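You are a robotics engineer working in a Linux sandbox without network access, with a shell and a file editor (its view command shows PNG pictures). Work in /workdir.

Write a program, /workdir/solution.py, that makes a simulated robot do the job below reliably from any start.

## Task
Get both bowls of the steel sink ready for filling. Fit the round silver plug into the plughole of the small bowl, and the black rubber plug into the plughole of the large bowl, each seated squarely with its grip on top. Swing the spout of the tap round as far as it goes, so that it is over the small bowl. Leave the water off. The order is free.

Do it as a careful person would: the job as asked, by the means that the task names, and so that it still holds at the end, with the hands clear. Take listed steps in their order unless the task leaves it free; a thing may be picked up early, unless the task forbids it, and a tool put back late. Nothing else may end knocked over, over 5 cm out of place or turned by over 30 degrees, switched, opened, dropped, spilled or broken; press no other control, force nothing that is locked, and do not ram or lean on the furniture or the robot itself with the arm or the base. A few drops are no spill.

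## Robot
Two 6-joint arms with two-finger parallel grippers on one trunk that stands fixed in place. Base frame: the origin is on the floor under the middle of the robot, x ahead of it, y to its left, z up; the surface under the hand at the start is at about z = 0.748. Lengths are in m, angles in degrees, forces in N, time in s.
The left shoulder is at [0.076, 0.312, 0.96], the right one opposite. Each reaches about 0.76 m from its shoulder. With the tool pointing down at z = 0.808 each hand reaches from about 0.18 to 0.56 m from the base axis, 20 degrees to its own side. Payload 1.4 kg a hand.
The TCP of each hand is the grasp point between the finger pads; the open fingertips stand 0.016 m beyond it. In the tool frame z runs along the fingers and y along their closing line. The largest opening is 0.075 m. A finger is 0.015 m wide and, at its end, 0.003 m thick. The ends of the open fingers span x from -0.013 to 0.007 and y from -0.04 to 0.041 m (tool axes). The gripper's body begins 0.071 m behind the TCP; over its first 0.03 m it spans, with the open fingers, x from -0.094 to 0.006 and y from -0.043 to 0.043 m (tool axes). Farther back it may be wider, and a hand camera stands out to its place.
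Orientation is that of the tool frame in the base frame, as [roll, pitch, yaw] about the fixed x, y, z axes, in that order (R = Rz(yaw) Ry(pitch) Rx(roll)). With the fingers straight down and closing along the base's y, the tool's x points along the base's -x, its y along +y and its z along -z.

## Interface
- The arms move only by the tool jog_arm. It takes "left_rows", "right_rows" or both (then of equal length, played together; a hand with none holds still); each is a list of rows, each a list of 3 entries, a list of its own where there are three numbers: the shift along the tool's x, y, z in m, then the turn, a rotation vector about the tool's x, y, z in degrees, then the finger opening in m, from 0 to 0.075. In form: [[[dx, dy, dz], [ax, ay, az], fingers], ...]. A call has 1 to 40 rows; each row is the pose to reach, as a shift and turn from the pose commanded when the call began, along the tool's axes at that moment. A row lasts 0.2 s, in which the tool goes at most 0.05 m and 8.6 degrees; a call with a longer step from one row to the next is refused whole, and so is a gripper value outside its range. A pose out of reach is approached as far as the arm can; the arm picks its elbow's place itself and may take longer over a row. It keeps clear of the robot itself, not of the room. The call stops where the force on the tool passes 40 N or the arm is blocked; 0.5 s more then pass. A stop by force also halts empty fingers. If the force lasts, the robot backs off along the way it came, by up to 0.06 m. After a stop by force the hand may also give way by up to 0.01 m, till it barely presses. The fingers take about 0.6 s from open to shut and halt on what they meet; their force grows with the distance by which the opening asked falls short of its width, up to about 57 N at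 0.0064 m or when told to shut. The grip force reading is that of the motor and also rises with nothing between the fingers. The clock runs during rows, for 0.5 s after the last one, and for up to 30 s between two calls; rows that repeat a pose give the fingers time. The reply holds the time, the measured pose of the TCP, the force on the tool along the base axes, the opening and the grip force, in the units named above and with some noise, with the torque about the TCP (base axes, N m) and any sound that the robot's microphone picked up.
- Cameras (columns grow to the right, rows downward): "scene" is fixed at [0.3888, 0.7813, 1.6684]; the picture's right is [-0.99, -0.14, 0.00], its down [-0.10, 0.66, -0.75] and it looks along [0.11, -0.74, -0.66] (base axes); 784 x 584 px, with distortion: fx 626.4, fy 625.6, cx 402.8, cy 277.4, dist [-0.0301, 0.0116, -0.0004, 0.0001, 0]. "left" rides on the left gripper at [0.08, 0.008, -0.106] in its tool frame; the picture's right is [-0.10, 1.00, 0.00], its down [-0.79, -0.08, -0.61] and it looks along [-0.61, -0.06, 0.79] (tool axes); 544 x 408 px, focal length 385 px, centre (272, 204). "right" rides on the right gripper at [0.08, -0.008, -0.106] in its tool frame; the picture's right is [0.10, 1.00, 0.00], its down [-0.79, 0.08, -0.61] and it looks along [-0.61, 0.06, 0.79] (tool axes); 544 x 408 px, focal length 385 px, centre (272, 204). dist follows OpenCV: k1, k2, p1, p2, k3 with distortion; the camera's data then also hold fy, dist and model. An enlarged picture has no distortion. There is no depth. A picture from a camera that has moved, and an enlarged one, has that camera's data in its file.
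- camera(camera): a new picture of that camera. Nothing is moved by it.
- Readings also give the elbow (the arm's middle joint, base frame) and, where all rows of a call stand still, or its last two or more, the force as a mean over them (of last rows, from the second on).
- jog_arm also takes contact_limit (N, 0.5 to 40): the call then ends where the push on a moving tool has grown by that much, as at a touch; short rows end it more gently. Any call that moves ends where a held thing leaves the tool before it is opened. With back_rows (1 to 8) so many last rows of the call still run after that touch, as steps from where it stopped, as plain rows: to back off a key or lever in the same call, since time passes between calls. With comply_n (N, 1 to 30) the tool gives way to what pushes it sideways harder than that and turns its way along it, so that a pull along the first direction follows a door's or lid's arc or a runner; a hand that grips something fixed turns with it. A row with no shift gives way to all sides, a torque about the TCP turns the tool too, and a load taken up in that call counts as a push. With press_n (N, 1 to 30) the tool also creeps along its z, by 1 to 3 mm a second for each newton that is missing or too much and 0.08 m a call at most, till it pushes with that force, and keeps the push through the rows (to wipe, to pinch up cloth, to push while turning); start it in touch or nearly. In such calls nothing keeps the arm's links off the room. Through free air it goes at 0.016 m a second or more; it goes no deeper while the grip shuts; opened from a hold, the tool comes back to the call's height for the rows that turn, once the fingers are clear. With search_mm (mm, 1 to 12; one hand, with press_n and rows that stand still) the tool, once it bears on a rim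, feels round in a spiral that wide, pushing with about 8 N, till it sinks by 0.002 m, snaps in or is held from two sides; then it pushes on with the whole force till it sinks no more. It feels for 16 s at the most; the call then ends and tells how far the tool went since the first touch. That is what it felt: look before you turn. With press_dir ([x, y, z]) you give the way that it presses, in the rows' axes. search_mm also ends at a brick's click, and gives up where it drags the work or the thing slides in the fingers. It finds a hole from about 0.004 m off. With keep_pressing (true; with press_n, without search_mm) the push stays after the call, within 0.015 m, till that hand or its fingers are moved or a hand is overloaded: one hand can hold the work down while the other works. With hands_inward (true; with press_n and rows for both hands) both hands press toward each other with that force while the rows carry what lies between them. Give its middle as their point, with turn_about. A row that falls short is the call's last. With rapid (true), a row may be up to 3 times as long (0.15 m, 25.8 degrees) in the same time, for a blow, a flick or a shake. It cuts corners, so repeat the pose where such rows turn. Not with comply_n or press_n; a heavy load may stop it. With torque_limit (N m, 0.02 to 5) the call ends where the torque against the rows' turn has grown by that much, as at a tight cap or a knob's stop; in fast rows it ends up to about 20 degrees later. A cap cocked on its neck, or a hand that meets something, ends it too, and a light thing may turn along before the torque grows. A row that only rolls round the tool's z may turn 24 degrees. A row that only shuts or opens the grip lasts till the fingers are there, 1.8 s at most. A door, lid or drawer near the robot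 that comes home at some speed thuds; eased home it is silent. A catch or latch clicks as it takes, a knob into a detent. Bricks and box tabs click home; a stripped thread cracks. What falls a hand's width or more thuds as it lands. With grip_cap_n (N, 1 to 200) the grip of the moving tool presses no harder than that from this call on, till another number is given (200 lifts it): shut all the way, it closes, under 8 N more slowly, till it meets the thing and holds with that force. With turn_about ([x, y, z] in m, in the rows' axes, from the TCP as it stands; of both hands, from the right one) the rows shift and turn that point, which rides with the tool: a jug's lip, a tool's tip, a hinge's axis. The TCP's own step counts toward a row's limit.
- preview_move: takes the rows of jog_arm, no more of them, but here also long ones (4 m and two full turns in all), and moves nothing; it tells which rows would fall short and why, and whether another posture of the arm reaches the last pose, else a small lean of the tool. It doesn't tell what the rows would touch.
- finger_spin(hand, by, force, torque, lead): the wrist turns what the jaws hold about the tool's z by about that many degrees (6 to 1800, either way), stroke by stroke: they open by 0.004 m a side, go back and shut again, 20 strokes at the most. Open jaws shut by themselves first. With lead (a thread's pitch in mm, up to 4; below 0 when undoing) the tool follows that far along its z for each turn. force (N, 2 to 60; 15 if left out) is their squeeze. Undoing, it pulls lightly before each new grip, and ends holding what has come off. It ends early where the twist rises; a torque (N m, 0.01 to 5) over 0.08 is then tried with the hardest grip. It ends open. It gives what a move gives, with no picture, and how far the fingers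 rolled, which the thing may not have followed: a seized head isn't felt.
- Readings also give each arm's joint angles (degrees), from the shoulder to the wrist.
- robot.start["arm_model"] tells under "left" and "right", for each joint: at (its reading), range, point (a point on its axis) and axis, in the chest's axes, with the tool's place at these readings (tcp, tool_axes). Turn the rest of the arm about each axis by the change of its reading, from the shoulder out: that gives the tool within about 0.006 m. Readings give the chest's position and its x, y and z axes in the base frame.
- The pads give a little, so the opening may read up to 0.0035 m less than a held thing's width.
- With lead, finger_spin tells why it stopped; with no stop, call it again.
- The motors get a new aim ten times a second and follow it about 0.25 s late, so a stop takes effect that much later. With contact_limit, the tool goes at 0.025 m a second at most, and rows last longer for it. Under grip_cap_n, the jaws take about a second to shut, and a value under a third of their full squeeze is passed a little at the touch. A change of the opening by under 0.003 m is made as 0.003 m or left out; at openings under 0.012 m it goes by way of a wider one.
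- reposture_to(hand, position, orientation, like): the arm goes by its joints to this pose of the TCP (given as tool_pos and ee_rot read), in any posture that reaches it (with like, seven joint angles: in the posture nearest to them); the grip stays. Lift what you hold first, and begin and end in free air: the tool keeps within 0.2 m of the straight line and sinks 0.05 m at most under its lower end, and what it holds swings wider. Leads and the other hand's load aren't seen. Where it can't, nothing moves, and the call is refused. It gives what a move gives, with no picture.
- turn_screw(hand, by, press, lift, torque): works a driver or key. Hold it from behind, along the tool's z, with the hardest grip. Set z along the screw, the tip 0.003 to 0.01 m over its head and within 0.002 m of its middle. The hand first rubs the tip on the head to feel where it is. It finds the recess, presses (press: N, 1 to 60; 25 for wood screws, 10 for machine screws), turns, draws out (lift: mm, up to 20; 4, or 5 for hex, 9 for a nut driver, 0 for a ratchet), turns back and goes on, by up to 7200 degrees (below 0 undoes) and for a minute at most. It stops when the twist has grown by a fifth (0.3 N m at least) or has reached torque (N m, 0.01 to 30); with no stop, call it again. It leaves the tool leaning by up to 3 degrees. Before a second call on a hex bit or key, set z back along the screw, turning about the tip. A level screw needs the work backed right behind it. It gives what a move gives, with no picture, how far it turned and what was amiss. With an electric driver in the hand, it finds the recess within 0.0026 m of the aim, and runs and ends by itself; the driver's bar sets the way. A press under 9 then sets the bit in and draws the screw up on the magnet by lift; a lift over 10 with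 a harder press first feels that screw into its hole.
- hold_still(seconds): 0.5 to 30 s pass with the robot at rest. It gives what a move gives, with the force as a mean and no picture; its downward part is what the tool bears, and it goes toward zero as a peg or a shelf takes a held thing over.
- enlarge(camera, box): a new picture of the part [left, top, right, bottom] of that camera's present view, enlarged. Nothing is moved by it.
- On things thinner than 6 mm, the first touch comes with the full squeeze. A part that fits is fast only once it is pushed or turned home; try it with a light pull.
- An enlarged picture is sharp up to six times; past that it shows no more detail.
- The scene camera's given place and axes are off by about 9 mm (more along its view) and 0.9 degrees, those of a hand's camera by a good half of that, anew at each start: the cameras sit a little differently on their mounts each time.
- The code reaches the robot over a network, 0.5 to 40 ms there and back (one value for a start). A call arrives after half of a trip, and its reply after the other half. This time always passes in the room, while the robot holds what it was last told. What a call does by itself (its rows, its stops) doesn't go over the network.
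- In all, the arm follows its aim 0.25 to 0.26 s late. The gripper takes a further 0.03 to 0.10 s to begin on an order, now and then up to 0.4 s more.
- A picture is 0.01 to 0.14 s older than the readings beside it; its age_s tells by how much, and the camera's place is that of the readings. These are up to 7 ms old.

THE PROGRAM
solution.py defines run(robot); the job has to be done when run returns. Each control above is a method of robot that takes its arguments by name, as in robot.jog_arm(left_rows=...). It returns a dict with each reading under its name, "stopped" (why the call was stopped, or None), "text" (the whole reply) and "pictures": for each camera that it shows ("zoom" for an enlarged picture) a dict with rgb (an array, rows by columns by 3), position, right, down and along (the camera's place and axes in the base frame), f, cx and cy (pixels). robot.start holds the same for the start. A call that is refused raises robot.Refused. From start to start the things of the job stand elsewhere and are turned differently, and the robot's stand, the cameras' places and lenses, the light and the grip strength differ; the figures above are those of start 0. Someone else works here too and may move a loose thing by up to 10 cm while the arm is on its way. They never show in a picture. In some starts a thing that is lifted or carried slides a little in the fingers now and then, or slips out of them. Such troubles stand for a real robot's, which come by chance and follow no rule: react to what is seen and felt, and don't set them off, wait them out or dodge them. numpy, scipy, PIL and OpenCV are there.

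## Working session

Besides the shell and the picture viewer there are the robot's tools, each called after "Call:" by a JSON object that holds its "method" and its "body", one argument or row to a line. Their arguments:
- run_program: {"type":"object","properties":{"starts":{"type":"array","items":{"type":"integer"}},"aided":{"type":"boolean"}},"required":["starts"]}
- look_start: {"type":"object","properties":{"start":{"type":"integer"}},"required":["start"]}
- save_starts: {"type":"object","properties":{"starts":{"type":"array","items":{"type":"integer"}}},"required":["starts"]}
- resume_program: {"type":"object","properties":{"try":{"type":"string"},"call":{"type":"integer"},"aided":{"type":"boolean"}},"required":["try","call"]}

Start 0 reads:
time_s: 0.0
left_tool_pos: [0.2362, 0.4627, 1.0343]
left_ee_rot: [179.5, -0.3, -179.7]
left_ft_force: [-0.3, 0.8, -0.2]
left_wrist_torque: [0.0, 0.0, -0.01]
left_grip_width: 0.0749
left_grip_force: 0.1
left_joint angles: [-36.2, 1.4, 0.0, 90.8, 87.7, 90.6, -35.9]
left_elbow: [0.081, 0.3162, 1.2239]
right_tool_pos: [0.4979, -0.3026, 0.8781]
right_ee_rot: [-179.8, 0.2, 180.0]
right_ft_force: [0.4, 0.2, -0.1]
right_wrist_torque: [-0.01, 0.01, 0.01]
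right_grip_width: 0.0749
right_grip_force: 0.1
right_joint angles: [-0.2, 52.2, 0.0, 52.2, 75.4, 90.2, -0.2]
right_elbow: [0.2891, -0.301, 1.122]
chest position: [0.0001, 0.0, 0.9598]
chest axes: [[1.0, 0.0, 0.0], [0.0, 1.0, 0.0], [0.0, 0.0, 1.0]]
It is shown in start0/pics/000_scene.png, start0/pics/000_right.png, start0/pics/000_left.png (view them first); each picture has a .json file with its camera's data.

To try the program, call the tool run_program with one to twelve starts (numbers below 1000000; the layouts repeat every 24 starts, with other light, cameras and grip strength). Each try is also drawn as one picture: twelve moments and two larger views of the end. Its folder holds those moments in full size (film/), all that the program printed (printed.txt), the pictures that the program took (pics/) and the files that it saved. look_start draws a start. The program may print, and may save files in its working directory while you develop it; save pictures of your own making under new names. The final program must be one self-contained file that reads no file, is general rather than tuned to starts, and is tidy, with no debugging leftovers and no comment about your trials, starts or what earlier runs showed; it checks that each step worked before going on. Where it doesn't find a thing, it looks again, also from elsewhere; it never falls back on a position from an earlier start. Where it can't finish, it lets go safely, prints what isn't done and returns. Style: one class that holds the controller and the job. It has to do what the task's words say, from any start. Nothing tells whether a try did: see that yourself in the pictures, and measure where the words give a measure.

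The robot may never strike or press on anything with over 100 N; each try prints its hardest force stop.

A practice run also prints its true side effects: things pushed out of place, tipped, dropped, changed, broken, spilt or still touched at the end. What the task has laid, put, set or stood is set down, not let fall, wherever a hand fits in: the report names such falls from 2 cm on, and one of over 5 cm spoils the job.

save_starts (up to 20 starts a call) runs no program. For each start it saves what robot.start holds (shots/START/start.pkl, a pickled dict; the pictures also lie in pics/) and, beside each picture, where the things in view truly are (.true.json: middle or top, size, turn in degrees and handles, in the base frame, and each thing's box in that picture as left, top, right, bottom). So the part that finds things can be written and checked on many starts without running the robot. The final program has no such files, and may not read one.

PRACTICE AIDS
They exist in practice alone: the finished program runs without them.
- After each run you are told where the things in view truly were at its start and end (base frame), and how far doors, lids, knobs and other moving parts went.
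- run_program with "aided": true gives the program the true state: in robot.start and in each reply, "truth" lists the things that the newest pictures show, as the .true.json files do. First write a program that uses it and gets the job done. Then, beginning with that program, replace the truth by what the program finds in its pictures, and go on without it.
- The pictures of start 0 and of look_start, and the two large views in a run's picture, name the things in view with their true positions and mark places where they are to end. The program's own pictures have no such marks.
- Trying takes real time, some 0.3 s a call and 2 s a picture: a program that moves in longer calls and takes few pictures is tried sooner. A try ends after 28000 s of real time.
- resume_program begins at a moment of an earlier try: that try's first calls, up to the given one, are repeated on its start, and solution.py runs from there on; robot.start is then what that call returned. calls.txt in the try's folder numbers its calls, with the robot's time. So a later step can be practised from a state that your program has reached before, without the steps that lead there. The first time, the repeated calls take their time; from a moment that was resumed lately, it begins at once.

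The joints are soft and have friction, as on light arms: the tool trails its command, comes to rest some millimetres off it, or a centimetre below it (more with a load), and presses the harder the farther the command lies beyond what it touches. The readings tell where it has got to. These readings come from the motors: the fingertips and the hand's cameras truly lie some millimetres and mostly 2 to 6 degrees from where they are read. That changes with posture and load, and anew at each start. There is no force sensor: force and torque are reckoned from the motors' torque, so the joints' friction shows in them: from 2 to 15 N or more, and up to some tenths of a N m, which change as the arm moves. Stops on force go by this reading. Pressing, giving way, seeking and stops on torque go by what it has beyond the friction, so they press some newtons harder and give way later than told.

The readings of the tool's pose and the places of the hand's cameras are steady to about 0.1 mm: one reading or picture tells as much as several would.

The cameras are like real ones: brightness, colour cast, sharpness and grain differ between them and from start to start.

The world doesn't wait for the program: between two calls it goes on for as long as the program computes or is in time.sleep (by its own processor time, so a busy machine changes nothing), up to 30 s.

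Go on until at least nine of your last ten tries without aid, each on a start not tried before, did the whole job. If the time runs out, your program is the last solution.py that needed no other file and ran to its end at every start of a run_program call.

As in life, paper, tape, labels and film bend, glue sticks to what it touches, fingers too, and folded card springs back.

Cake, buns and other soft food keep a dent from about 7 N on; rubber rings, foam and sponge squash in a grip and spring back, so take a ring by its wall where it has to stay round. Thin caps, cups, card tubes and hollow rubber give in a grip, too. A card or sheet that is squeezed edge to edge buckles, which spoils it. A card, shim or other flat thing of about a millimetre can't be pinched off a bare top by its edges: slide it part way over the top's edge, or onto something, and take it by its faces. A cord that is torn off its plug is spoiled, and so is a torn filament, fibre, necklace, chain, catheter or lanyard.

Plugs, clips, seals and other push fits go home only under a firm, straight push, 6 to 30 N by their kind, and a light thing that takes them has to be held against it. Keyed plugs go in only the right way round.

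```bash
cd /workdir; ls -laR . | head -50; cat start0/pics/*.json; nproc; free -g; python -V
```

```text
.:
total 16
drwxr-xr-x  4 agent agent 4096 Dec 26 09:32 .
drwxr-xr-x 22 root  root  4096 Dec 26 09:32 ..
drwxr-xr-x  2 agent agent 4096 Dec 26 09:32 pics
drwxr-xr-x  3 agent agent 4096 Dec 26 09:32 start0

./pics:
total 8
drwxr-xr-x 2 agent agent 4096 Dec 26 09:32 .
drwxr-xr-x 4 agent agent 4096 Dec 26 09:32 ..

./start0:
total 12
drwxr-xr-x 3 agent agent 4096 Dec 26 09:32 .
drwxr-xr-x 4 agent agent 4096 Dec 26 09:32 ..
drwxr-xr-x 2 agent agent 4096 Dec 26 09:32 pics

./start0/pics:
total 1268
drwxr-xr-x 2 agent agent   4096 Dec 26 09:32 .
drwxr-xr-x 3 agent agent   4096 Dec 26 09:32 ..
-rw-r--r-- 1 agent agent    197 Jan  1  1970 000_left.json
-rw-r--r-- 1 agent agent 349138 Jan  1  1970 000_left.png
-rw-r--r-- 1 agent agent    200 Jan  1  1970 000_right.json
-rw-r--r-- 1 agent agent 278319 Jan  1  1970 000_right.png
-rw-r--r-- 1 agent agent    278 Jan  1  1970 000_scene.json
-rw-r--r-- 1 agent agent 644184 Jan  1  1970 000_scene.png
{"position": [0.1574, 0.4695, 1.1407], "right": [0.0934, 0.9956, 0.0071], "down": [0.7912, -0.0785, 0.6066], "along": [0.6044, -0.051, -0.795], "f": 384.6, "cx": 272.0, "cy": 204.0, "age_s": 0.053}{"position": [0.4187, -0.3103, 0.9848], "right": [-0.0964, 0.9953, -0.0048], "down": [0.7855, 0.0791, 0.6138], "along": [0.6112, 0.0555, -0.7895], "f": 384.6, "cx": 272.0, "cy": 204.0, "age_s": 0.021}{"position": [0.3888, 0.7813, 1.6684], "right": [-0.9895, -0.1442, 0.0], "down": [-0.0958, 0.6573, -0.7475], "along": [0.1078, -0.7397, -0.6643], "f": 626.4, "cx": 402.8, "cy": 277.4, "fy": 625.6, "dist": [-0.0301, 0.0116, -0.0004, 0.0001, 0], "model": "radial", "age_s": 0.066}2
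               total        used        free      shared  buff/cache   available
Mem:               3           0           3           0           0           3
Swap:              0           0           0
Python 3.13.15
```

View /workdir/start0/pics/000_scene.png

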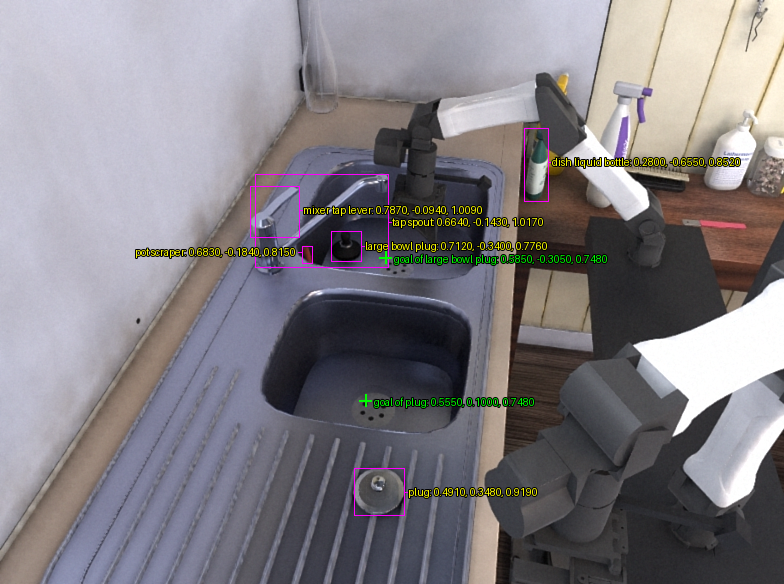

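View /workdir/start0/pics/000_right.png

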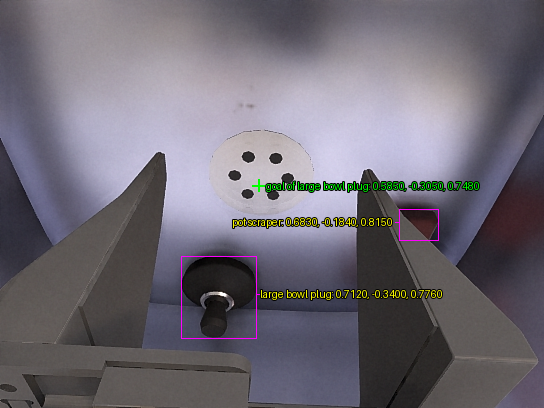

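View /workdir/start0/pics/000_left.png

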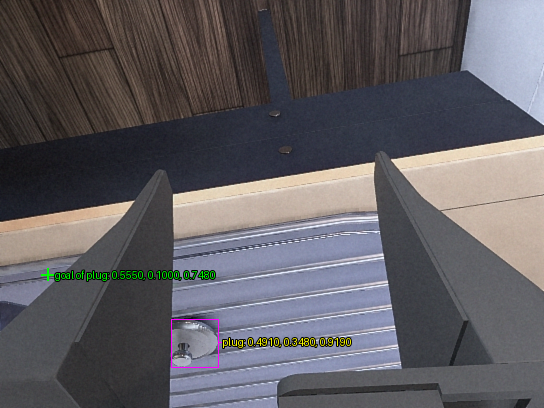

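Call:
{"method": "save_starts", "body": {
  "starts": [0,1,2,3,4,5,6,7,8,9,10,11,12,13,14,15,16,17,18,19]
}}

```text
shots/0: start.pkl, pics/000_scene.true.json, pics/000_right.true.json, pics/000_left.true.json
shots/1: start.pkl, pics/000_scene.true.json, pics/000_right.true.json, pics/000_left.true.json
shots/2: start.pkl, pics/000_scene.true.json, pics/000_right.true.json, pics/000_left.true.json
shots/3: start.pkl, pics/000_scene.true.json, pics/000_right.true.json, pics/000_left.true.json
shots/4: start.pkl, pics/000_scene.true.json, pics/000_right.true.json, pics/000_left.true.json
shots/5: start.pkl, pics/000_scene.true.json, pics/000_right.true.json, pics/000_left.true.json
shots/6: start.pkl, pics/000_scene.true.json, pics/000_right.true.json, pics/000_left.true.json
shots/7: start.pkl, pics/000_scene.true.json, pics/000_right.true.json, pics/000_left.true.json
shots/8: start.pkl, pics/000_scene.true.json, pics/000_right.true.json, pics/000_left.true.json
shots/9: start.pkl, pics/000_scene.true.json, pics/000_right.true.json, pics/000_left.true.json
shots/10: start.pkl, pics/000_scene.true.json, pics/000_right.true.json, pics/000_left.true.json
shots/11: start.pkl, pics/000_scene.true.json, pics/000_right.true.json, pics/000_left.true.json
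shots/12: start.pkl, pics/000_scene.true.json, pics/000_right.true.json, pics/000_left.true.json
shots/13: start.pkl, pics/000_scene.true.json, pics/000_right.true.json, pics/000_left.true.json
shots/14: start.pkl, pics/000_scene.true.json, pics/000_right.true.json, pics/000_left.true.json
shots/15: start.pkl, pics/000_scene.true.json, pics/000_right.true.json, pics/000_left.true.json
shots/16: start.pkl, pics/000_scene.true.json, pics/000_right.true.json, pics/000_left.true.json
shots/17: start.pkl, pics/000_scene.true.json, pics/000_right.true.json, pics/000_left.true.json
shots/18: start.pkl, pics/000_scene.true.json, pics/000_right.true.json, pics/000_left.true.json
shots/19: start.pkl, pics/000_scene.true.json, pics/000_right.true.json, pics/000_left.true.json
```

Call:
{"method": "save_starts", "body": {
  "starts": [20,21,22,23]
}}

```text
shots/20: start.pkl, pics/000_scene.true.json, pics/000_right.true.json, pics/000_left.true.json
shots/21: start.pkl, pics/000_scene.true.json, pics/000_right.true.json, pics/000_left.true.json
shots/22: start.pkl, pics/000_scene.true.json, pics/000_right.true.json, pics/000_left.true.json
shots/23: start.pkl, pics/000_scene.true.json, pics/000_right.true.json, pics/000_left.true.json
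```

```bash
cd /workdir; ls shots/0 shots/0/pics; cat shots/0/pics/000_scene.true.json; echo; python -c "
import pickle, numpy as np
s=pickle.load(open('shots/0/start.pkl','rb'))
for k,v in s.items():
    if k=='pictures':
        for c,p in v.items(): print(c,{a:(b if a!='rgb' else b.shape) for a,b in p.items()})
    else: print(k,':',v)
"; pip list 2>/dev/null
```

```text
shots/0:
pics
start.pkl

shots/0/pics:
000_left.json
000_left.png
000_left.true.json
000_right.json
000_right.png
000_right.true.json
000_scene.json
000_scene.png
000_scene.true.json
{"time_s": 0.0, "things": [{"name": "plug", "centre": [0.491, 0.348, 0.919], "size": [0.068, 0.068, 0.027], "yaw": -136.0, "tilt": 0, "foot_top_z": [0.906, 0.933], "handles": [[0.491, 0.348, 0.928]], "box": [354, 468, 404, 515]}, {"name": "small bowl plughole", "top": [0.555, 0.1, 0.748], "size": [0.024, 0.024], "yaw": -90.0}, {"name": "large bowl plug", "centre": [0.712, -0.34, 0.776], "size": [0.071, 0.071, 0.056], "yaw": -140.0, "tilt": 0, "foot_top_z": [0.748, 0.804], "box": [331, 231, 361, 261]}, {"name": "large bowl plughole", "top": [0.585, -0.305, 0.748], "size": [0.024, 0.024], "yaw": -90.0}, {"name": "tap spout", "centre": [0.664, -0.143, 1.017], "handles": [[0.678, -0.136, 1.013]], "moves": "turns", "axis": [0.0, 0.0, -1.0], "pivot": [0.792, -0.085, 0.903], "now": 50.0, "shut_open": [0.0, 115.0], "box": [255, 174, 388, 267]}, {"name": "pot scraper", "centre": [0.683, -0.184, 0.815], "size": [0.04, 0.148, 0.137], "yaw": -90.0, "tilt": 3, "foot_top_z": [0.742, 0.888], "box": [302, 246, 312, 263]}, {"name": "mixer tap lever", "centre": [0.787, -0.094, 1.009], "handles": [[0.762, -0.145, 1.03]], "moves": "turns", "axis": [-0.89, 0.45, 0.0], "pivot": [0.792, -0.085, 1.003], "now": -0.0, "shut_open": [0.0, 28.0], "box":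 [250, 186, 299, 237]}, {"name": "dish liquid bottle", "centre": [0.28, -0.655, 0.852], "size": [0.076, 0.046, 0.185], "yaw": -100.0, "tilt": 0, "foot_top_z": [0.76, 0.945], "box": [524, 128, 548, 201]}]}
stopped : None
text : time_s: 0.0
left_tool_pos: [0.2362, 0.4627, 1.0343]
left_ee_rot: [179.5, -0.3, -179.7]
left_ft_force: [-0.3, 0.8, -0.2]
left_wrist_torque: [0.0, 0.0, -0.01]
left_grip_width: 0.0749
left_grip_force: 0.1
left_joint angles: [-36.2, 1.4, 0.0, 90.8, 87.7, 90.6, -35.9]
left_elbow: [0.081, 0.3162, 1.2239]
right_tool_pos: [0.4979, -0.3026, 0.8781]
right_ee_rot: [-179.8, 0.2, 180.0]
right_ft_force: [0.4, 0.2, -0.1]
right_wrist_torque: [-0.01, 0.01, 0.01]
right_grip_width: 0.0749
right_grip_force: 0.1
right_joint angles: [-0.2, 52.2, 0.0, 52.2, 75.4, 90.2, -0.2]
right_elbow: [0.2891, -0.301, 1.122]
chest position: [0.0001, 0.0, 0.9598]
chest axes: [[1.0, 0.0, 0.0], [0.0, 1.0, 0.0], [0.0, 0.0, 1.0]]
time_s : 0.0
left_tool_pos : [0.2362, 0.4627, 1.0343]
left_ee_rot : [179.5, -0.3, -179.7]
left_ft_force : [-0.3, 0.8, -0.2]
left_wrist_torque : [0.0, 0.0, -0.01]
left_grip_width : 0.0749
left_grip_force : 0.1
left_joint angles : [-36.2, 1.4, 0.0, 90.8, 87.7, 90.6, -35.9]
left_elbow : [0.081, 0.3162, 1.2239]
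right_tool_pos : [0.4979, -0.3026, 0.8781]
right_ee_rot : [-179.8, 0.2, 180.0]
right_ft_force : [0.4, 0.2, -0.1]
right_wrist_torque : [-0.01, 0.01, 0.01]
right_grip_width : 0.0749
right_grip_force : 0.1
right_joint angles : [-0.2, 52.2, 0.0, 52.2, 75.4, 90.2, -0.2]
right_elbow : [0.2891, -0.301, 1.122]
chest position : [0.0001, 0.0, 0.9598]
chest axes : [[1.0, 0.0, 0.0], [0.0, 1.0, 0.0], [0.0, 0.0, 1.0]]
scene {'position': array([0.3888, 0.7813, 1.6684]), 'right': array([-0.9895, -0.1442,  0.    ]), 'down': array([-0.0958,  0.6573, -0.7475]), 'along': array([ 0.1078, -0.7397, -0.6643]), 'f': 626.4, 'cx': 402.8, 'cy': 277.4, 'fy': 625.6, 'dist': array([-0.0301,  0.0116, -0.0004,  0.0001,  0.    ]), 'model': 'radial', 'age_s': 0.066, 'rgb': (584, 784, 3)}
right {'position': array([ 0.4187, -0.3103,  0.9848]), 'right': array([-0.0964,  0.9953, -0.0048]), 'down': array([0.7855, 0.0791, 0.6138]), 'along': array([ 0.6112,  0.0555, -0.7895]), 'f': 384.6, 'cx': 272.0, 'cy': 204.0, 'age_s': 0.021, 'rgb': (408, 544, 3)}
left {'position': array([0.1574, 0.4695, 1.1407]), 'right': array([0.0934, 0.9956, 0.0071]), 'down': array([ 0.7912, -0.0785,  0.6066]), 'along': array([ 0.6044, -0.051 , -0.795 ]), 'f': 384.6, 'cx': 272.0, 'cy': 204.0, 'age_s': 0.053, 'rgb': (408, 544, 3)}
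arm_model : {'left': {'at': [-36.18, 1.4, 0.0, 90.79, 87.73, 90.58, -35.89], 'range': [[-148.0, 173.0], [-88.0, 118.0], [0.0, 0.0], [2.0, 175.0], [-88.0, 88.0], [2.0, 178.0], [-118.0, 118.0]], 'point': [[0.06, 0.3, -0.0409], [0.0762, 0.3118, 0.0], [0.0762, 0.3118, 0.0], [0.0813, 0.3156, 0.2639], [0.2808, 0.4614, 0.3145], [0.3128, 0.4849, 0.2406], [0.2807, 0.4619, 0.2052]], 'axis': [[0.0, 0.0, -1.0], [-0.5903, 0.8072, 0.0], [0.0, 0.0, 0.0], [-0.5903, 0.8072, 0.0], [-0.5903, 0.8072, 0.0], [0.8072, 0.5903, 0.0016], [0.0047, -0.0091, 0.9999]], 'slides': [False, False, False, False, False, False, False], 'tcp': [0.2361, 0.4628, 0.0745], 'tool_axes': [[-1.0, -0.0051, 0.0047], [-0.005, 0.9999, 0.0091], [-0.0047, 0.0091, -0.9999]]}, 'right': {'at': [-0.23, 52.24, 0.0, 52.16, 75.37, 90.19, -0.23], 'range': [[-148.0, 173.0], [-88.0, 118.0], [0.0, 0.0], [2.0, 175.0], [-88.0, 88.0], [2.0, 178.0], [-118.0, 118.0]], 'point': [[0.06, -0.3, -0.0409], [0.08, -0.3001, 0.0], [0.08, -0.3001, 0.0], [0.2887, -0.3009, 0.1616], [0.5409, -0.3019, 0.1588], [0.5807, -0.3021, 0.0849], [0.5414, -0.302, 0.0495]], 'axis': [[0.0, 0.0, 1.0], [0.004, 1.0, 0.0], [0.0, 0.0, 0.0], [0.004, 1.0, 0.0], [0.004, 1.0, 0.0], [-1.0, 0.004, -0.0039], [0.0039, -0.0033, -1.0]], 'slides': [False, False, False, False, False, False, False], 'tcp': [0.4979, -0.3025, -0.0817], 'tool_axes': [[-1.0, 0.0, -0.0039], [0.0, 1.0, -0.0033], [0.0039, -0.0033, -1.0]]}}
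```

```bash
cd /workdir; cat > summ.py <<'E'
import pickle, json, numpy as np
for i in range(24):
    s=pickle.load(open(f'shots/{i}/start.pkl','rb'))
    th={}
    for c in ['scene','left','right']:
        for t in json.load(open(f'shots/{i}/pics/000_{c}.true.json'))['things']:
            th.setdefault(t['name'],t)
    print('==',i,'L',s['left_tool_pos'],s['left_ee_rot'],'R',s['right_tool_pos'],s['right_ee_rot'],'chest',s['chest position'],'cam',s['pictures']['scene']['position'])
    for n,t in th.items():
        print('    ',n,t.get('centre',t.get('top')),t.get('size',''),t.get('yaw',''),t.get('tilt',''),t.get('foot_top_z',''),t.get('pivot',''),t.get('now',''),t.get('shut_open',''),t.get('axis',''))
E
python summ.py
python -c "
from PIL import Image
for k in range(4):
    W=Image.new('RGB',(784*3,584*2))
    for j in range(6):
        W.paste(Image.open(f'shots/{k*6+j}/pics/000_scene.png'),((j%3)*784,(j//3)*584))
    W.save(f'/tmp/m{k}.png')
"
```

```text
== 0 L [0.2362, 0.4627, 1.0343] [179.5, -0.3, -179.7] R [0.4979, -0.3026, 0.8781] [-179.8, 0.2, 180.0] chest [0.0001, 0.0, 0.9598] cam [0.3888 0.7813 1.6684]
     plug [0.491, 0.348, 0.919] [0.068, 0.068, 0.027] -136.0 0 [0.906, 0.933]    
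     small bowl plughole [0.555, 0.1, 0.748] [0.024, 0.024] -90.0      
     large bowl plug [0.712, -0.34, 0.776] [0.071, 0.071, 0.056] -140.0 0 [0.748, 0.804]    
     large bowl plughole [0.585, -0.305, 0.748] [0.024, 0.024] -90.0      
     tap spout [0.664, -0.143, 1.017]     [0.792, -0.085, 0.903] 50.0 [0.0, 115.0] [0.0, 0.0, -1.0]
     pot scraper [0.683, -0.184, 0.815] [0.04, 0.148, 0.137] -90.0 3 [0.742, 0.888]    
     mixer tap lever [0.787, -0.094, 1.009]     [0.792, -0.085, 1.003] -0.0 [0.0, 28.0] [-0.89, 0.45, 0.0]
     dish liquid bottle [0.28, -0.655, 0.852] [0.076, 0.046, 0.185] -100.0 0 [0.76, 0.945]    
== 1 L [0.238, 0.4611, 1.0342] [-179.9, 0.4, -179.8] R [0.4984, -0.2967, 0.8799] [179.6, 0.5, -179.4] chest [-0.0, -0.0001, 0.96] cam [0.4189 0.7242 1.7483]
     plug [0.401, 0.302, 0.919] [0.068, 0.068, 0.027] 82.0 0 [0.906, 0.933]    
     small bowl plughole [0.555, 0.1, 0.748] [0.024, 0.024] -90.0      
     large bowl plug [0.693, -0.358, 0.776] [0.071, 0.071, 0.056] 67.0 0 [0.748, 0.804]    
     large bowl plughole [0.585, -0.305, 0.748] [0.024, 0.024] -90.0      
     tap spout [0.664, -0.143, 1.017]     [0.792, -0.085, 0.903] 50.0 [0.0, 115.0] [0.0, 0.0, -1.0]
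     pot scraper [0.683, -0.184, 0.815] [0.04, 0.148, 0.137] -90.0 3 [0.742, 0.888]    
     mixer tap lever [0.787, -0.094, 1.009]     [0.792, -0.085, 1.003] -0.0 [0.0, 28.0] [-0.89, 0.45, 0.0]
     dish liquid bottle [0.28, -0.655, 0.852] [0.076, 0.046, 0.185] -100.0 0 [0.76, 0.945]    
== 2 L [0.2396, 0.4628, 1.0347] [179.6, 0.9, -179.8] R [0.4966, -0.3018, 0.8734] [179.6, -0.2, 179.9] chest [0.0002, -0.0, 0.9601] cam [0.0724 0.5362 1.7189]
     plug [0.609, 0.388, 0.919] [0.068, 0.068, 0.027] 31.0 0 [0.906, 0.933]    
     small bowl plughole [0.555, 0.1, 0.748] [0.024, 0.024] -90.0      
     large bowl plug [0.586, -0.281, 0.776] [0.071, 0.071, 0.056] -110.0 0 [0.748, 0.804]    
     large bowl plughole [0.585, -0.305, 0.748] [0.024, 0.024] -90.0      
     tap spout [0.664, -0.143, 1.017]     [0.792, -0.085, 0.903] 50.0 [0.0, 115.0] [0.0, 0.0, -1.0]
     pot scraper [0.683, -0.184, 0.815] [0.04, 0.148, 0.137] -90.0 3 [0.742, 0.888]    
     mixer tap lever [0.787, -0.094, 1.009]     [0.792, -0.085, 1.003] -0.0 [0.0, 28.0] [-0.89, 0.45, 0.0]
     dish liquid bottle [0.28, -0.655, 0.852] [0.076, 0.046, 0.185] -100.0 0 [0.76, 0.945]    
== 3 L [0.273, 0.4607, 0.8864] [179.1, 0.1, 180.0] R [0.3067, -0.2974, 0.8845] [179.5, 0.3, -179.5] chest [-0.0, -0.0001, 0.9601] cam [ 0.8242 -0.6539  1.5502]
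     plug [0.503, 0.434, 0.919] [0.068, 0.068, 0.027] -42.0 0 [0.906, 0.933]    
     large bowl plug [0.707, -0.275, 0.776] [0.071, 0.071, 0.056] -160.0 0 [0.748, 0.804]    
     large bowl plughole [0.635, -0.305, 0.748] [0.024, 0.024] -90.0      
     tap spout [0.714, -0.143, 1.017]     [0.842, -0.085, 0.903] 50.0 [0.0, 115.0] [0.0, 0.0, -1.0]
     dish liquid bottle [0.33, -0.655, 0.852] [0.076, 0.046, 0.185] -100.0 0 [0.76, 0.945]    
     garden spray bottle [0.146, -0.666, 0.918] [0.12, 0.093, 0.316] -105.0 0 [0.76, 1.076]    
     pot scraper [0.733, -0.184, 0.815] [0.04, 0.148, 0.137] -90.0 3 [0.742, 0.888]    
== 4 L [0.3343, 0.5281, 0.8878] [179.8, 0.5, -179.8] R [0.3065, -0.2976, 0.8848] [179.5, 0.3, -179.5] chest [-0.0, -0.0, 0.9597] cam [ 0.5677 -0.6523  1.6558]
     plug [0.53, 0.426, 0.919] [0.068, 0.068, 0.027] 135.0 0 [0.906, 0.933]    
     small bowl plughole [0.605, 0.15, 0.748] [0.024, 0.024] -90.0      
     large bowl plug [0.682, -0.301, 0.776] [0.071, 0.071, 0.056] -63.0 0 [0.748, 0.804]    
     large bowl plughole [0.635, -0.255, 0.748] [0.024, 0.024] -90.0      
     tap spout [0.714, -0.093, 1.017]     [0.842, -0.035, 0.903] 50.0 [0.0, 115.0] [0.0, 0.0, -1.0]
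== 5 L [0.2368, 0.4631, 1.0347] [179.4, 0.0, -179.6] R [0.4966, -0.3008, 0.8735] [-179.7, -0.1, -179.7] chest [0.0001, -0.0003, 0.9601] cam [ 0.4505 -0.5602  1.7589]
     plug [0.491, 0.317, 0.919] [0.068, 0.068, 0.027] 156.0 0 [0.906, 0.933]    
     small bowl plughole [0.555, 0.05, 0.748] [0.024, 0.024] -90.0      
     large bowl plug [0.596, -0.329, 0.776] [0.071, 0.071, 0.056] 146.0 0 [0.748, 0.804]    
     large bowl plughole [0.585, -0.355, 0.748] [0.024, 0.024] -90.0      
     tap spout [0.664, -0.193, 1.017]     [0.792, -0.135, 0.903] 50.0 [0.0, 115.0] [0.0, 0.0, -1.0]
     pot scraper [0.683, -0.234, 0.815] [0.04, 0.148, 0.137] -90.0 3 [0.742, 0.888]    
     mixer tap lever [0.787, -0.144, 1.009]     [0.792, -0.135, 1.003] -0.0 [0.0, 28.0] [-0.89, 0.45, 0.0]
== 6 L [0.2709, 0.4624, 0.871] [179.7, 1.0, -179.6] R [0.4964, -0.3028, 0.8722] [-179.7, -0.2, -179.8] chest [0.0001, -0.0002, 0.9601] cam [0.0454 0.6079 1.6442]
     plug [0.55, 0.333, 0.919] [0.068, 0.068, 0.027] 173.0 0 [0.906, 0.933]    
     small bowl plughole [0.555, 0.15, 0.748] [0.024, 0.024] -90.0      
     large bowl plug [0.636, -0.272, 0.776] [0.071, 0.071, 0.056] 126.0 0 [0.748, 0.804]    
     large bowl plughole [0.585, -0.255, 0.748] [0.024, 0.024] -90.0      
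     tap spout [0.664, -0.093, 1.017]     [0.792, -0.035, 0.903] 50.0 [0.0, 115.0] [0.0, 0.0, -1.0]
     pot scraper [0.683, -0.134, 0.815] [0.04, 0.148, 0.137] -90.0 3 [0.742, 0.888]    
     dish liquid bottle [0.28, -0.605, 0.852] [0.076, 0.046, 0.185] -100.0 0 [0.76, 0.945]    
     mixer tap lever [0.787, -0.044, 1.009]     [0.792, -0.035, 1.003] -0.0 [0.0, 28.0] [-0.89, 0.45, 0.0]
== 7 L [0.2383, 0.4609, 1.0337] [-179.8, 0.4, -179.8] R [0.4973, -0.3011, 0.8724] [179.6, 0.0, -179.9] chest [0.0001, 0.0001, 0.96] cam [0.5424 0.711  1.7015]
     plug [0.529, 0.34, 0.919] [0.068, 0.068, 0.027] 70.0 0 [0.906, 0.933]    
     small bowl plughole [0.555, 0.1, 0.748] [0.024, 0.024] -90.0      
     large bowl plug [0.646, -0.333, 0.776] [0.071, 0.071, 0.056] -178.0 0 [0.748, 0.804]    
     large bowl plughole [0.585, -0.305, 0.748] [0.024, 0.024] -90.0      
     tap spout [0.664, -0.143, 1.017]     [0.792, -0.085, 0.903] 50.0 [0.0, 115.0] [0.0, 0.0, -1.0]
     pot scraper [0.683, -0.184, 0.815] [0.04, 0.148, 0.137] -90.0 3 [0.742, 0.888]    
     mixer tap lever [0.787, -0.094, 1.009]     [0.792, -0.085, 1.003] -0.0 [0.0, 28.0] [-0.89, 0.45, 0.0]
     dish liquid bottle [0.28, -0.655, 0.852] [0.076, 0.046, 0.185] -100.0 0 [0.76, 0.945]    
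== 8 L [0.2925, 0.4295, 1.032] [179.4, 0.0, -179.7] R [0.2349, -0.4609, 1.0342] [179.9, -0.6, 179.6] chest [0.0, -0.0001, 0.9601] cam [0.2826 0.902  1.9919]
     plug [0.48, 0.425, 0.919] [0.068, 0.068, 0.027] -13.0 0 [0.906, 0.933]    
     small bowl plughole [0.555, 0.0, 0.748] [0.024, 0.024] -90.0      
     large bowl plug [0.625, -0.381, 0.776] [0.071, 0.071, 0.056] 96.0 0 [0.748, 0.804]    
     large bowl plughole [0.585, -0.405, 0.748] [0.024, 0.024] -90.0      
     tap spout [0.664, -0.243, 1.017]     [0.792, -0.185, 0.903] 50.0 [0.0, 115.0] [0.0, 0.0, -1.0]
     dish liquid bottle [0.28, -0.755, 0.852] [0.076, 0.046, 0.185] -100.0 0 [0.76, 0.945]    
     garden spray bottle [0.096, -0.766, 0.918] [0.12, 0.093, 0.316] -105.0 0 [0.76, 1.076]    
     lemon cleaner bottle [0.243, -0.896, 0.893] [0.094, 0.086, 0.266] -10.0 0 [0.76, 1.026]    
== 9 L [0.2535, 0.4813, 0.8778] [179.6, 1.0, -179.8] R [0.498, -0.3027, 0.8739] [-179.7, 0.2, 180.0] chest [0.0, 0.0001, 0.9599] cam [0.3612 0.6437 1.72  ]
     plug [0.423, 0.442, 0.919] [0.068, 0.068, 0.027] -91.0 0 [0.906, 0.933]    
     small bowl plughole [0.555, 0.2, 0.748] [0.024, 0.024] -90.0      
     large bowl plug [0.647, -0.178, 0.776] [0.071, 0.071, 0.056] 9.0 0 [0.748, 0.804]    
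     large bowl plughole [0.585, -0.205, 0.748] [0.024, 0.024] -90.0      
     tap spout [0.664, -0.043, 1.017]     [0.792, 0.015, 0.903] 50.0 [0.0, 115.0] [0.0, 0.0, -1.0]
     pot scraper [0.683, -0.084, 0.815] [0.04, 0.148, 0.137] -90.0 3 [0.742, 0.888]    
     dish liquid bottle [0.28, -0.555, 0.852] [0.076, 0.046, 0.185] -100.0 0 [0.76, 0.945]    
     mixer tap lever [0.787, 0.006, 1.009]     [0.792, 0.015, 1.003] -0.0 [0.0, 28.0] [-0.89, 0.45, 0.0]
== 10 L [0.3353, 0.5255, 0.8879] [179.5, 0.0, -179.9] R [0.306, -0.3022, 0.8844] [-179.7, 0.1, 180.0] chest [0.0002, -0.0, 0.9599] cam [0.4838 0.8442 1.6453]
     plug [0.474, 0.344, 0.919] [0.068, 0.068, 0.027] -43.0 0 [0.906, 0.933]    
     small bowl plughole [0.605, 0.15, 0.748] [0.024, 0.024] -90.0      
     large bowl plug [0.665, -0.283, 0.776] [0.071, 0.071, 0.056] -108.0 0 [0.748, 0.804]    
     large bowl plughole [0.635, -0.255, 0.748] [0.024, 0.024] -90.0      
     tap spout [0.714, -0.093, 1.017]     [0.842, -0.035, 0.903] 50.0 [0.0, 115.0] [0.0, 0.0, -1.0]
     dish liquid bottle [0.33, -0.605, 0.852] [0.076, 0.046, 0.185] -100.0 0 [0.76, 0.945]    
     garden spray bottle [0.146, -0.616, 0.918] [0.12, 0.093, 0.316] -105.0 0 [0.76, 1.076]    
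     garden spray trigger [0.115, -0.607, 1.018]     [0.126, -0.61, 1.05] -0.0 [0.0, 20.0] [-0.26, -0.97, 0.0]
     lemon cleaner bottle [0.293, -0.746, 0.893] [0.094, 0.086, 0.266] -10.0 0 [0.76, 1.026]    
== 11 L [0.3056, 0.2996, 0.8846] [-179.7, 0.0, 179.7] R [0.3057, -0.298, 0.8842] [179.6, 0.1, -179.4] chest [-0.0001, 0.0001, 0.96] cam [0.6426 0.77   2.0076]
     plug [0.503, 0.254, 0.919] [0.068, 0.068, 0.027] -85.0 0 [0.906, 0.933]    
     small bowl plughole [0.605, 0.05, 0.748] [0.024, 0.024] -90.0      
     large bowl plug [0.764, -0.358, 0.776] [0.071, 0.071, 0.056] 23.0 0 [0.748, 0.804]    
     large bowl plughole [0.635, -0.355, 0.748] [0.024, 0.024] -90.0      
     tap spout [0.714, -0.193, 1.017]     [0.842, -0.135, 0.903] 50.0 [0.0, 115.0] [0.0, 0.0, -1.0]
     dish liquid bottle [0.33, -0.705, 0.852] [0.076, 0.046, 0.185] -100.0 0 [0.76, 0.945]    
     pot scraper [0.733, -0.234, 0.815] [0.04, 0.148, 0.137] -90.0 3 [0.742, 0.888]    
     garden spray bottle [0.146, -0.716, 0.918] [0.12, 0.093, 0.316] -105.0 0 [0.76, 1.076]    
== 12 L [0.2946, 0.5655, 0.8871] [179.4, 0.1, -179.8] R [0.3071, -0.302, 0.8847] [-179.6, 0.4, 180.0] chest [0.0002, -0.0001, 0.9598] cam [0.3799 0.8356 1.6225]
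     plug [0.499, 0.48, 0.919] [0.068, 0.068, 0.027] -138.0 0 [0.906, 0.933]    
     small bowl plughole [0.605, 0.25, 0.748] [0.024, 0.024] -90.0      
     large bowl plug [0.69, -0.141, 0.776] [0.071, 0.071, 0.056] 32.0 0 [0.748, 0.804]    
     large bowl plughole [0.635, -0.155, 0.748] [0.024, 0.024] -90.0      
     tap spout [0.714, 0.007, 1.017]     [0.842, 0.065, 0.903] 50.0 [0.0, 115.0] [0.0, 0.0, -1.0]
     dish liquid bottle [0.33, -0.505, 0.852] [0.076, 0.046, 0.185] -100.0 0 [0.76, 0.945]    
     garden spray bottle [0.146, -0.516, 0.918] [0.12, 0.093, 0.316] -105.0 0 [0.76, 1.076]    
     garden spray trigger [0.115, -0.507, 1.018]     [0.126, -0.51, 1.05] -0.0 [0.0, 20.0] [-0.26, -0.97, 0.0]
     lemon cleaner bottle [0.293, -0.646, 0.893] [0.094, 0.086, 0.266] -10.0 0 [0.76, 1.026]    
     comb [0.015, -0.611, 0.798] [0.18, 0.034, 0.004] -8.0 0 [0.796, 0.8]    
     hair brush [0.05, -0.626, 0.778] [0.25, 0.08, 0.036] -4.0 0 [0.76, 0.796]    
== 13 L [0.3066, 0.2997, 0.8845] [179.7, 0.3, 179.4] R [0.3058, -0.3002, 0.8844] [179.6, 0.0, 179.9] chest [-0.0001, 0.0, 0.96] cam [ 0.7915 -0.5833  1.7181]
     plug [0.6, 0.32, 0.919] [0.068, 0.068, 0.027] 163.0 0 [0.906, 0.933]    
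     small bowl plughole [0.605, 0.1, 0.748] [0.024, 0.024] -90.0      
     large bowl plug [0.717, -0.352, 0.776] [0.071, 0.071, 0.056] 108.0 0 [0.748, 0.804]    
     large bowl plughole [0.635, -0.305, 0.748] [0.024, 0.024] -90.0      
     tap spout [0.714, -0.143, 1.017]     [0.842, -0.085, 0.903] 50.0 [0.0, 115.0] [0.0, 0.0, -1.0]
     dish liquid bottle [0.33, -0.655, 0.852] [0.076, 0.046, 0.185] -100.0 0 [0.76, 0.945]    
     garden spray bottle [0.146, -0.666, 0.918] [0.12, 0.093, 0.316] -105.0 0 [0.76, 1.076]    
     pot scraper [0.733, -0.184, 0.815] [0.04, 0.148, 0.137] -90.0 3 [0.742, 0.888]    
== 14 L [0.4851, 0.1993, 0.8748] [179.7, 0.3, 179.9] R [0.4977, -0.301, 0.8744] [179.6, 0.2, -179.9] chest [-0.0001, -0.0002, 0.9602] cam [0.0034 0.5866 1.7497]
     plug [0.438, 0.533, 0.919] [0.068, 0.068, 0.027] 31.0 0 [0.906, 0.933]    
     small bowl plughole [0.555, 0.15, 0.748] [0.024, 0.024] -90.0      
     large bowl plug [0.576, -0.24, 0.776] [0.071, 0.071, 0.056] -47.0 0 [0.748, 0.804]    
     large bowl plughole [0.585, -0.255, 0.748] [0.024, 0.024] -90.0      
     tap spout [0.664, -0.093, 1.017]     [0.792, -0.035, 0.903] 50.0 [0.0, 115.0] [0.0, 0.0, -1.0]
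     pot scraper [0.683, -0.134, 0.815] [0.04, 0.148, 0.137] -90.0 3 [0.742, 0.888]    
     dish liquid bottle [0.28, -0.605, 0.852] [0.076, 0.046, 0.185] -100.0 0 [0.76, 0.945]    
     mixer tap lever [0.787, -0.044, 1.009]     [0.792, -0.035, 1.003] -0.0 [0.0, 28.0] [-0.89, 0.45, 0.0]
== 15 L [0.2386, 0.461, 1.0341] [-179.9, 0.6, -179.8] R [0.4959, -0.3024, 0.8738] [179.9, -0.2, -180.0] chest [-0.0001, -0.0, 0.9598] cam [0.6018 0.6221 1.7838]
     plug [0.512, 0.318, 0.919] [0.068, 0.068, 0.027] 82.0 0 [0.906, 0.933]    
     small bowl plughole [0.555, 0.1, 0.748] [0.024, 0.024] -90.0      
     large bowl plug [0.651, -0.392, 0.776] [0.071, 0.071, 0.056] -28.0 0 [0.748, 0.804]    
     large bowl plughole [0.585, -0.305, 0.748] [0.024, 0.024] -90.0      
     tap spout [0.664, -0.143, 1.017]     [0.792, -0.085, 0.903] 50.0 [0.0, 115.0] [0.0, 0.0, -1.0]
     pot scraper [0.683, -0.184, 0.815] [0.04, 0.148, 0.137] -90.0 3 [0.742, 0.888]    
     mixer tap lever [0.787, -0.094, 1.009]     [0.792, -0.085, 1.003] -0.0 [0.0, 28.0] [-0.89, 0.45, 0.0]
     dish liquid bottle [0.28, -0.655, 0.852] [0.076, 0.046, 0.185] -100.0 0 [0.76, 0.945]    
== 16 L [0.238, 0.4614, 1.0344] [-180.0, 0.4, -179.7] R [0.4979, -0.3011, 0.8749] [-179.5, 0.3, -179.7] chest [0.0, -0.0001, 0.96] cam [0.6456 0.6047 1.7592]
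     plug [0.474, 0.393, 0.919] [0.068, 0.068, 0.027] 23.0 0 [0.906, 0.933]    
     small bowl plughole [0.555, 0.1, 0.748] [0.024, 0.024] -90.0      
     large bowl plug [0.607, -0.304, 0.776] [0.071, 0.071, 0.056] -104.0 0 [0.748, 0.804]    
     large bowl plughole [0.585, -0.305, 0.748] [0.024, 0.024] -90.0      
     tap spout [0.664, -0.143, 1.017]     [0.792, -0.085, 0.903] 50.0 [0.0, 115.0] [0.0, 0.0, -1.0]
     pot scraper [0.683, -0.184, 0.815] [0.04, 0.148, 0.137] -90.0 3 [0.742, 0.888]    
     mixer tap lever [0.787, -0.094, 1.009]     [0.792, -0.085, 1.003] -0.0 [0.0, 28.0] [-0.89, 0.45, 0.0]
     dish liquid bottle [0.28, -0.655, 0.852] [0.076, 0.046, 0.185] -100.0 0 [0.76, 0.945]    
== 17 L [0.3039, 0.3001, 1.0331] [179.5, -0.4, 179.5] R [0.2367, -0.4615, 1.034] [-179.9, -0.1, 179.7] chest [0.0002, -0.0001, 0.96] cam [ 0.7822 -0.5597  1.7296]
     plug [0.502, 0.316, 0.919] [0.068, 0.068, 0.027] 12.0 0 [0.906, 0.933]    
     small bowl plughole [0.555, 0.0, 0.748] [0.024, 0.024] -90.0      
     large bowl plug [0.637, -0.363, 0.776] [0.071, 0.071, 0.056] 2.0 0 [0.748, 0.804]    
     large bowl plughole [0.585, -0.405, 0.748] [0.024, 0.024] -90.0      
     tap spout [0.664, -0.243, 1.017]     [0.792, -0.185, 0.903] 50.0 [0.0, 115.0] [0.0, 0.0, -1.0]
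     dish liquid bottle [0.28, -0.755, 0.852] [0.076, 0.046, 0.185] -100.0 0 [0.76, 0.945]    
     garden spray bottle [0.096, -0.766, 0.918] [0.12, 0.093, 0.316] -105.0 0 [0.76, 1.076]    
== 18 L [0.2381, 0.4615, 1.0343] [179.9, 0.4, -179.7] R [0.4975, -0.303, 0.8722] [-179.7, 0.0, 180.0] chest [-0.0, 0.0001, 0.9601] cam [0.5028 0.9472 1.9593]
     plug [0.501, 0.371, 0.919] [0.068, 0.068, 0.027] 117.0 0 [0.906, 0.933]    
     small bowl plughole [0.555, 0.1, 0.748] [0.024, 0.024] -90.0      
     large bowl plug [0.575, -0.269, 0.776] [0.071, 0.071, 0.056] 169.0 0 [0.748, 0.804]    
     large bowl plughole [0.585, -0.305, 0.748] [0.024, 0.024] -90.0      
     tap spout [0.664, -0.143, 1.017]     [0.792, -0.085, 0.903] 50.0 [0.0, 115.0] [0.0, 0.0, -1.0]
     pot scraper [0.683, -0.184, 0.815] [0.04, 0.148, 0.137] -90.0 3 [0.742, 0.888]    
     mixer tap lever [0.787, -0.094, 1.009]     [0.792, -0.085, 1.003] -0.0 [0.0, 28.0] [-0.89, 0.45, 0.0]
     dish liquid bottle [0.28, -0.655, 0.852] [0.076, 0.046, 0.185] -100.0 0 [0.76, 0.945]    
== 19 L [0.2396, 0.4625, 1.0346] [179.7, 0.8, 180.0] R [0.4963, -0.2972, 0.8747] [179.5, 0.0, -179.4] chest [0.0001, 0.0001, 0.96] cam [0.3137 0.8201 2.0676]
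     plug [0.531, 0.299, 0.919] [0.068, 0.068, 0.027] 24.0 0 [0.906, 0.933]    
     small bowl plughole [0.555, 0.1, 0.748] [0.024, 0.024] -90.0      
     large bowl plug [0.698, -0.295, 0.776] [0.071, 0.071, 0.056] -148.0 0 [0.748, 0.804]    
     large bowl plughole [0.585, -0.305, 0.748] [0.024, 0.024] -90.0      
     tap spout [0.664, -0.143, 1.017]     [0.792, -0.085, 0.903] 50.0 [0.0, 115.0] [0.0, 0.0, -1.0]
     pot scraper [0.683, -0.184, 0.815] [0.04, 0.148, 0.137] -90.0 3 [0.742, 0.888]    
     mixer tap lever [0.787, -0.094, 1.009]     [0.792, -0.085, 1.003] -0.0 [0.0, 28.0] [-0.89, 0.45, 0.0]
     dish liquid bottle [0.28, -0.655, 0.852] [0.076, 0.046, 0.185] -100.0 0 [0.76, 0.945]    
== 20 L [0.2368, 0.4638, 1.0346] [179.3, 0.0, -179.8] R [0.4984, -0.301, 0.8781] [179.6, 0.4, -179.9] chest [-0.0001, 0.0, 0.9599] cam [0.1203 0.8519 2.0125]
     plug [0.473, 0.385, 0.919] [0.068, 0.068, 0.027] -61.0 0 [0.906, 0.933]    
     small bowl plughole [0.555, 0.1, 0.748] [0.024, 0.024] -90.0      
     large bowl plug [0.699, -0.369, 0.776] [0.071, 0.071, 0.056] -28.0 0 [0.748, 0.804]    
     large bowl plughole [0.585, -0.305, 0.748] [0.024, 0.024] -90.0      
     tap spout [0.664, -0.143, 1.017]     [0.792, -0.085, 0.903] 50.0 [0.0, 115.0] [0.0, 0.0, -1.0]
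     pot scraper [0.683, -0.184, 0.815] [0.04, 0.148, 0.137] -90.0 3 [0.742, 0.888]    
     mixer tap lever [0.787, -0.094, 1.009]     [0.792, -0.085, 1.003] -0.0 [0.0, 28.0] [-0.89, 0.45, 0.0]
     dish liquid bottle [0.28, -0.655, 0.852] [0.076, 0.046, 0.185] -100.0 0 [0.76, 0.945]    
== 21 L [0.2366, 0.4637, 1.0347] [179.3, 0.0, -179.8] R [0.4972, -0.3033, 0.8716] [-179.6, -0.1, 180.0] chest [0.0, -0.0, 0.96] cam [0.0647 0.8181 1.9865]
     plug [0.558, 0.295, 0.919] [0.068, 0.068, 0.027] 174.0 0 [0.906, 0.933]    
     small bowl plughole [0.555, 0.1, 0.748] [0.024, 0.024] -90.0      
     large bowl plug [0.57, -0.272, 0.776] [0.071, 0.071, 0.056] -100.0 0 [0.748, 0.804]    
     large bowl plughole [0.585, -0.305, 0.748] [0.024, 0.024] -90.0      
     tap spout [0.664, -0.143, 1.017]     [0.792, -0.085, 0.903] 50.0 [0.0, 115.0] [0.0, 0.0, -1.0]
     pot scraper [0.683, -0.184, 0.815] [0.04, 0.148, 0.137] -90.0 3 [0.742, 0.888]    
     mixer tap lever [0.787, -0.094, 1.009]     [0.792, -0.085, 1.003] -0.0 [0.0, 28.0] [-0.89, 0.45, 0.0]
     dish liquid bottle [0.28, -0.655, 0.852] [0.076, 0.046, 0.185] -100.0 0 [0.76, 0.945]    
== 22 L [0.2734, 0.459, 0.885] [179.3, 0.1, -179.7] R [0.3066, -0.3022, 0.8847] [-179.7, 0.3, 180.0] chest [0.0, -0.0, 0.9599] cam [0.0833 0.6833 1.6661]
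     plug [0.51, 0.467, 0.919] [0.068, 0.068, 0.027] 37.0 0 [0.906, 0.933]    
     small bowl plughole [0.605, 0.1, 0.748] [0.024, 0.024] -90.0      
     large bowl plug [0.669, -0.328, 0.776] [0.071, 0.071, 0.056] -112.0 0 [0.748, 0.804]    
     large bowl plughole [0.635, -0.305, 0.748] [0.024, 0.024] -90.0      
     tap spout [0.714, -0.143, 1.017]     [0.842, -0.085, 0.903] 50.0 [0.0, 115.0] [0.0, 0.0, -1.0]
     dish liquid bottle [0.33, -0.655, 0.852] [0.076, 0.046, 0.185] -100.0 0 [0.76, 0.945]    
     garden spray bottle [0.146, -0.666, 0.918] [0.12, 0.093, 0.316] -105.0 0 [0.76, 1.076]    
     pot scraper [0.733, -0.184, 0.815] [0.04, 0.148, 0.137] -90.0 3 [0.742, 0.888]    
== 23 L [0.2373, 0.4612, 1.034] [-179.9, 0.2, -179.7] R [0.4961, -0.2992, 0.8737] [-179.7, -0.3, -179.5] chest [0.0, 0.0001, 0.96] cam [ 0.4913 -0.6152  1.774 ]
     plug [0.575, 0.284, 0.919] [0.068, 0.068, 0.027] -134.0 0 [0.906, 0.933]    
     small bowl plughole [0.555, 0.05, 0.748] [0.024, 0.024] -90.0      
     large bowl plug [0.625, -0.38, 0.776] [0.071, 0.071, 0.056] 134.0 0 [0.748, 0.804]    
     large bowl plughole [0.585, -0.355, 0.748] [0.024, 0.024] -90.0      
     tap spout [0.664, -0.193, 1.017]     [0.792, -0.135, 0.903] 50.0 [0.0, 115.0] [0.0, 0.0, -1.0]
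     pot scraper [0.683, -0.234, 0.815] [0.04, 0.148, 0.137] -90.0 3 [0.742, 0.888]    
     mixer tap lever [0.787, -0.144, 1.009]     [0.792, -0.135, 1.003] -0.0 [0.0, 28.0] [-0.89, 0.45, 0.0]
```

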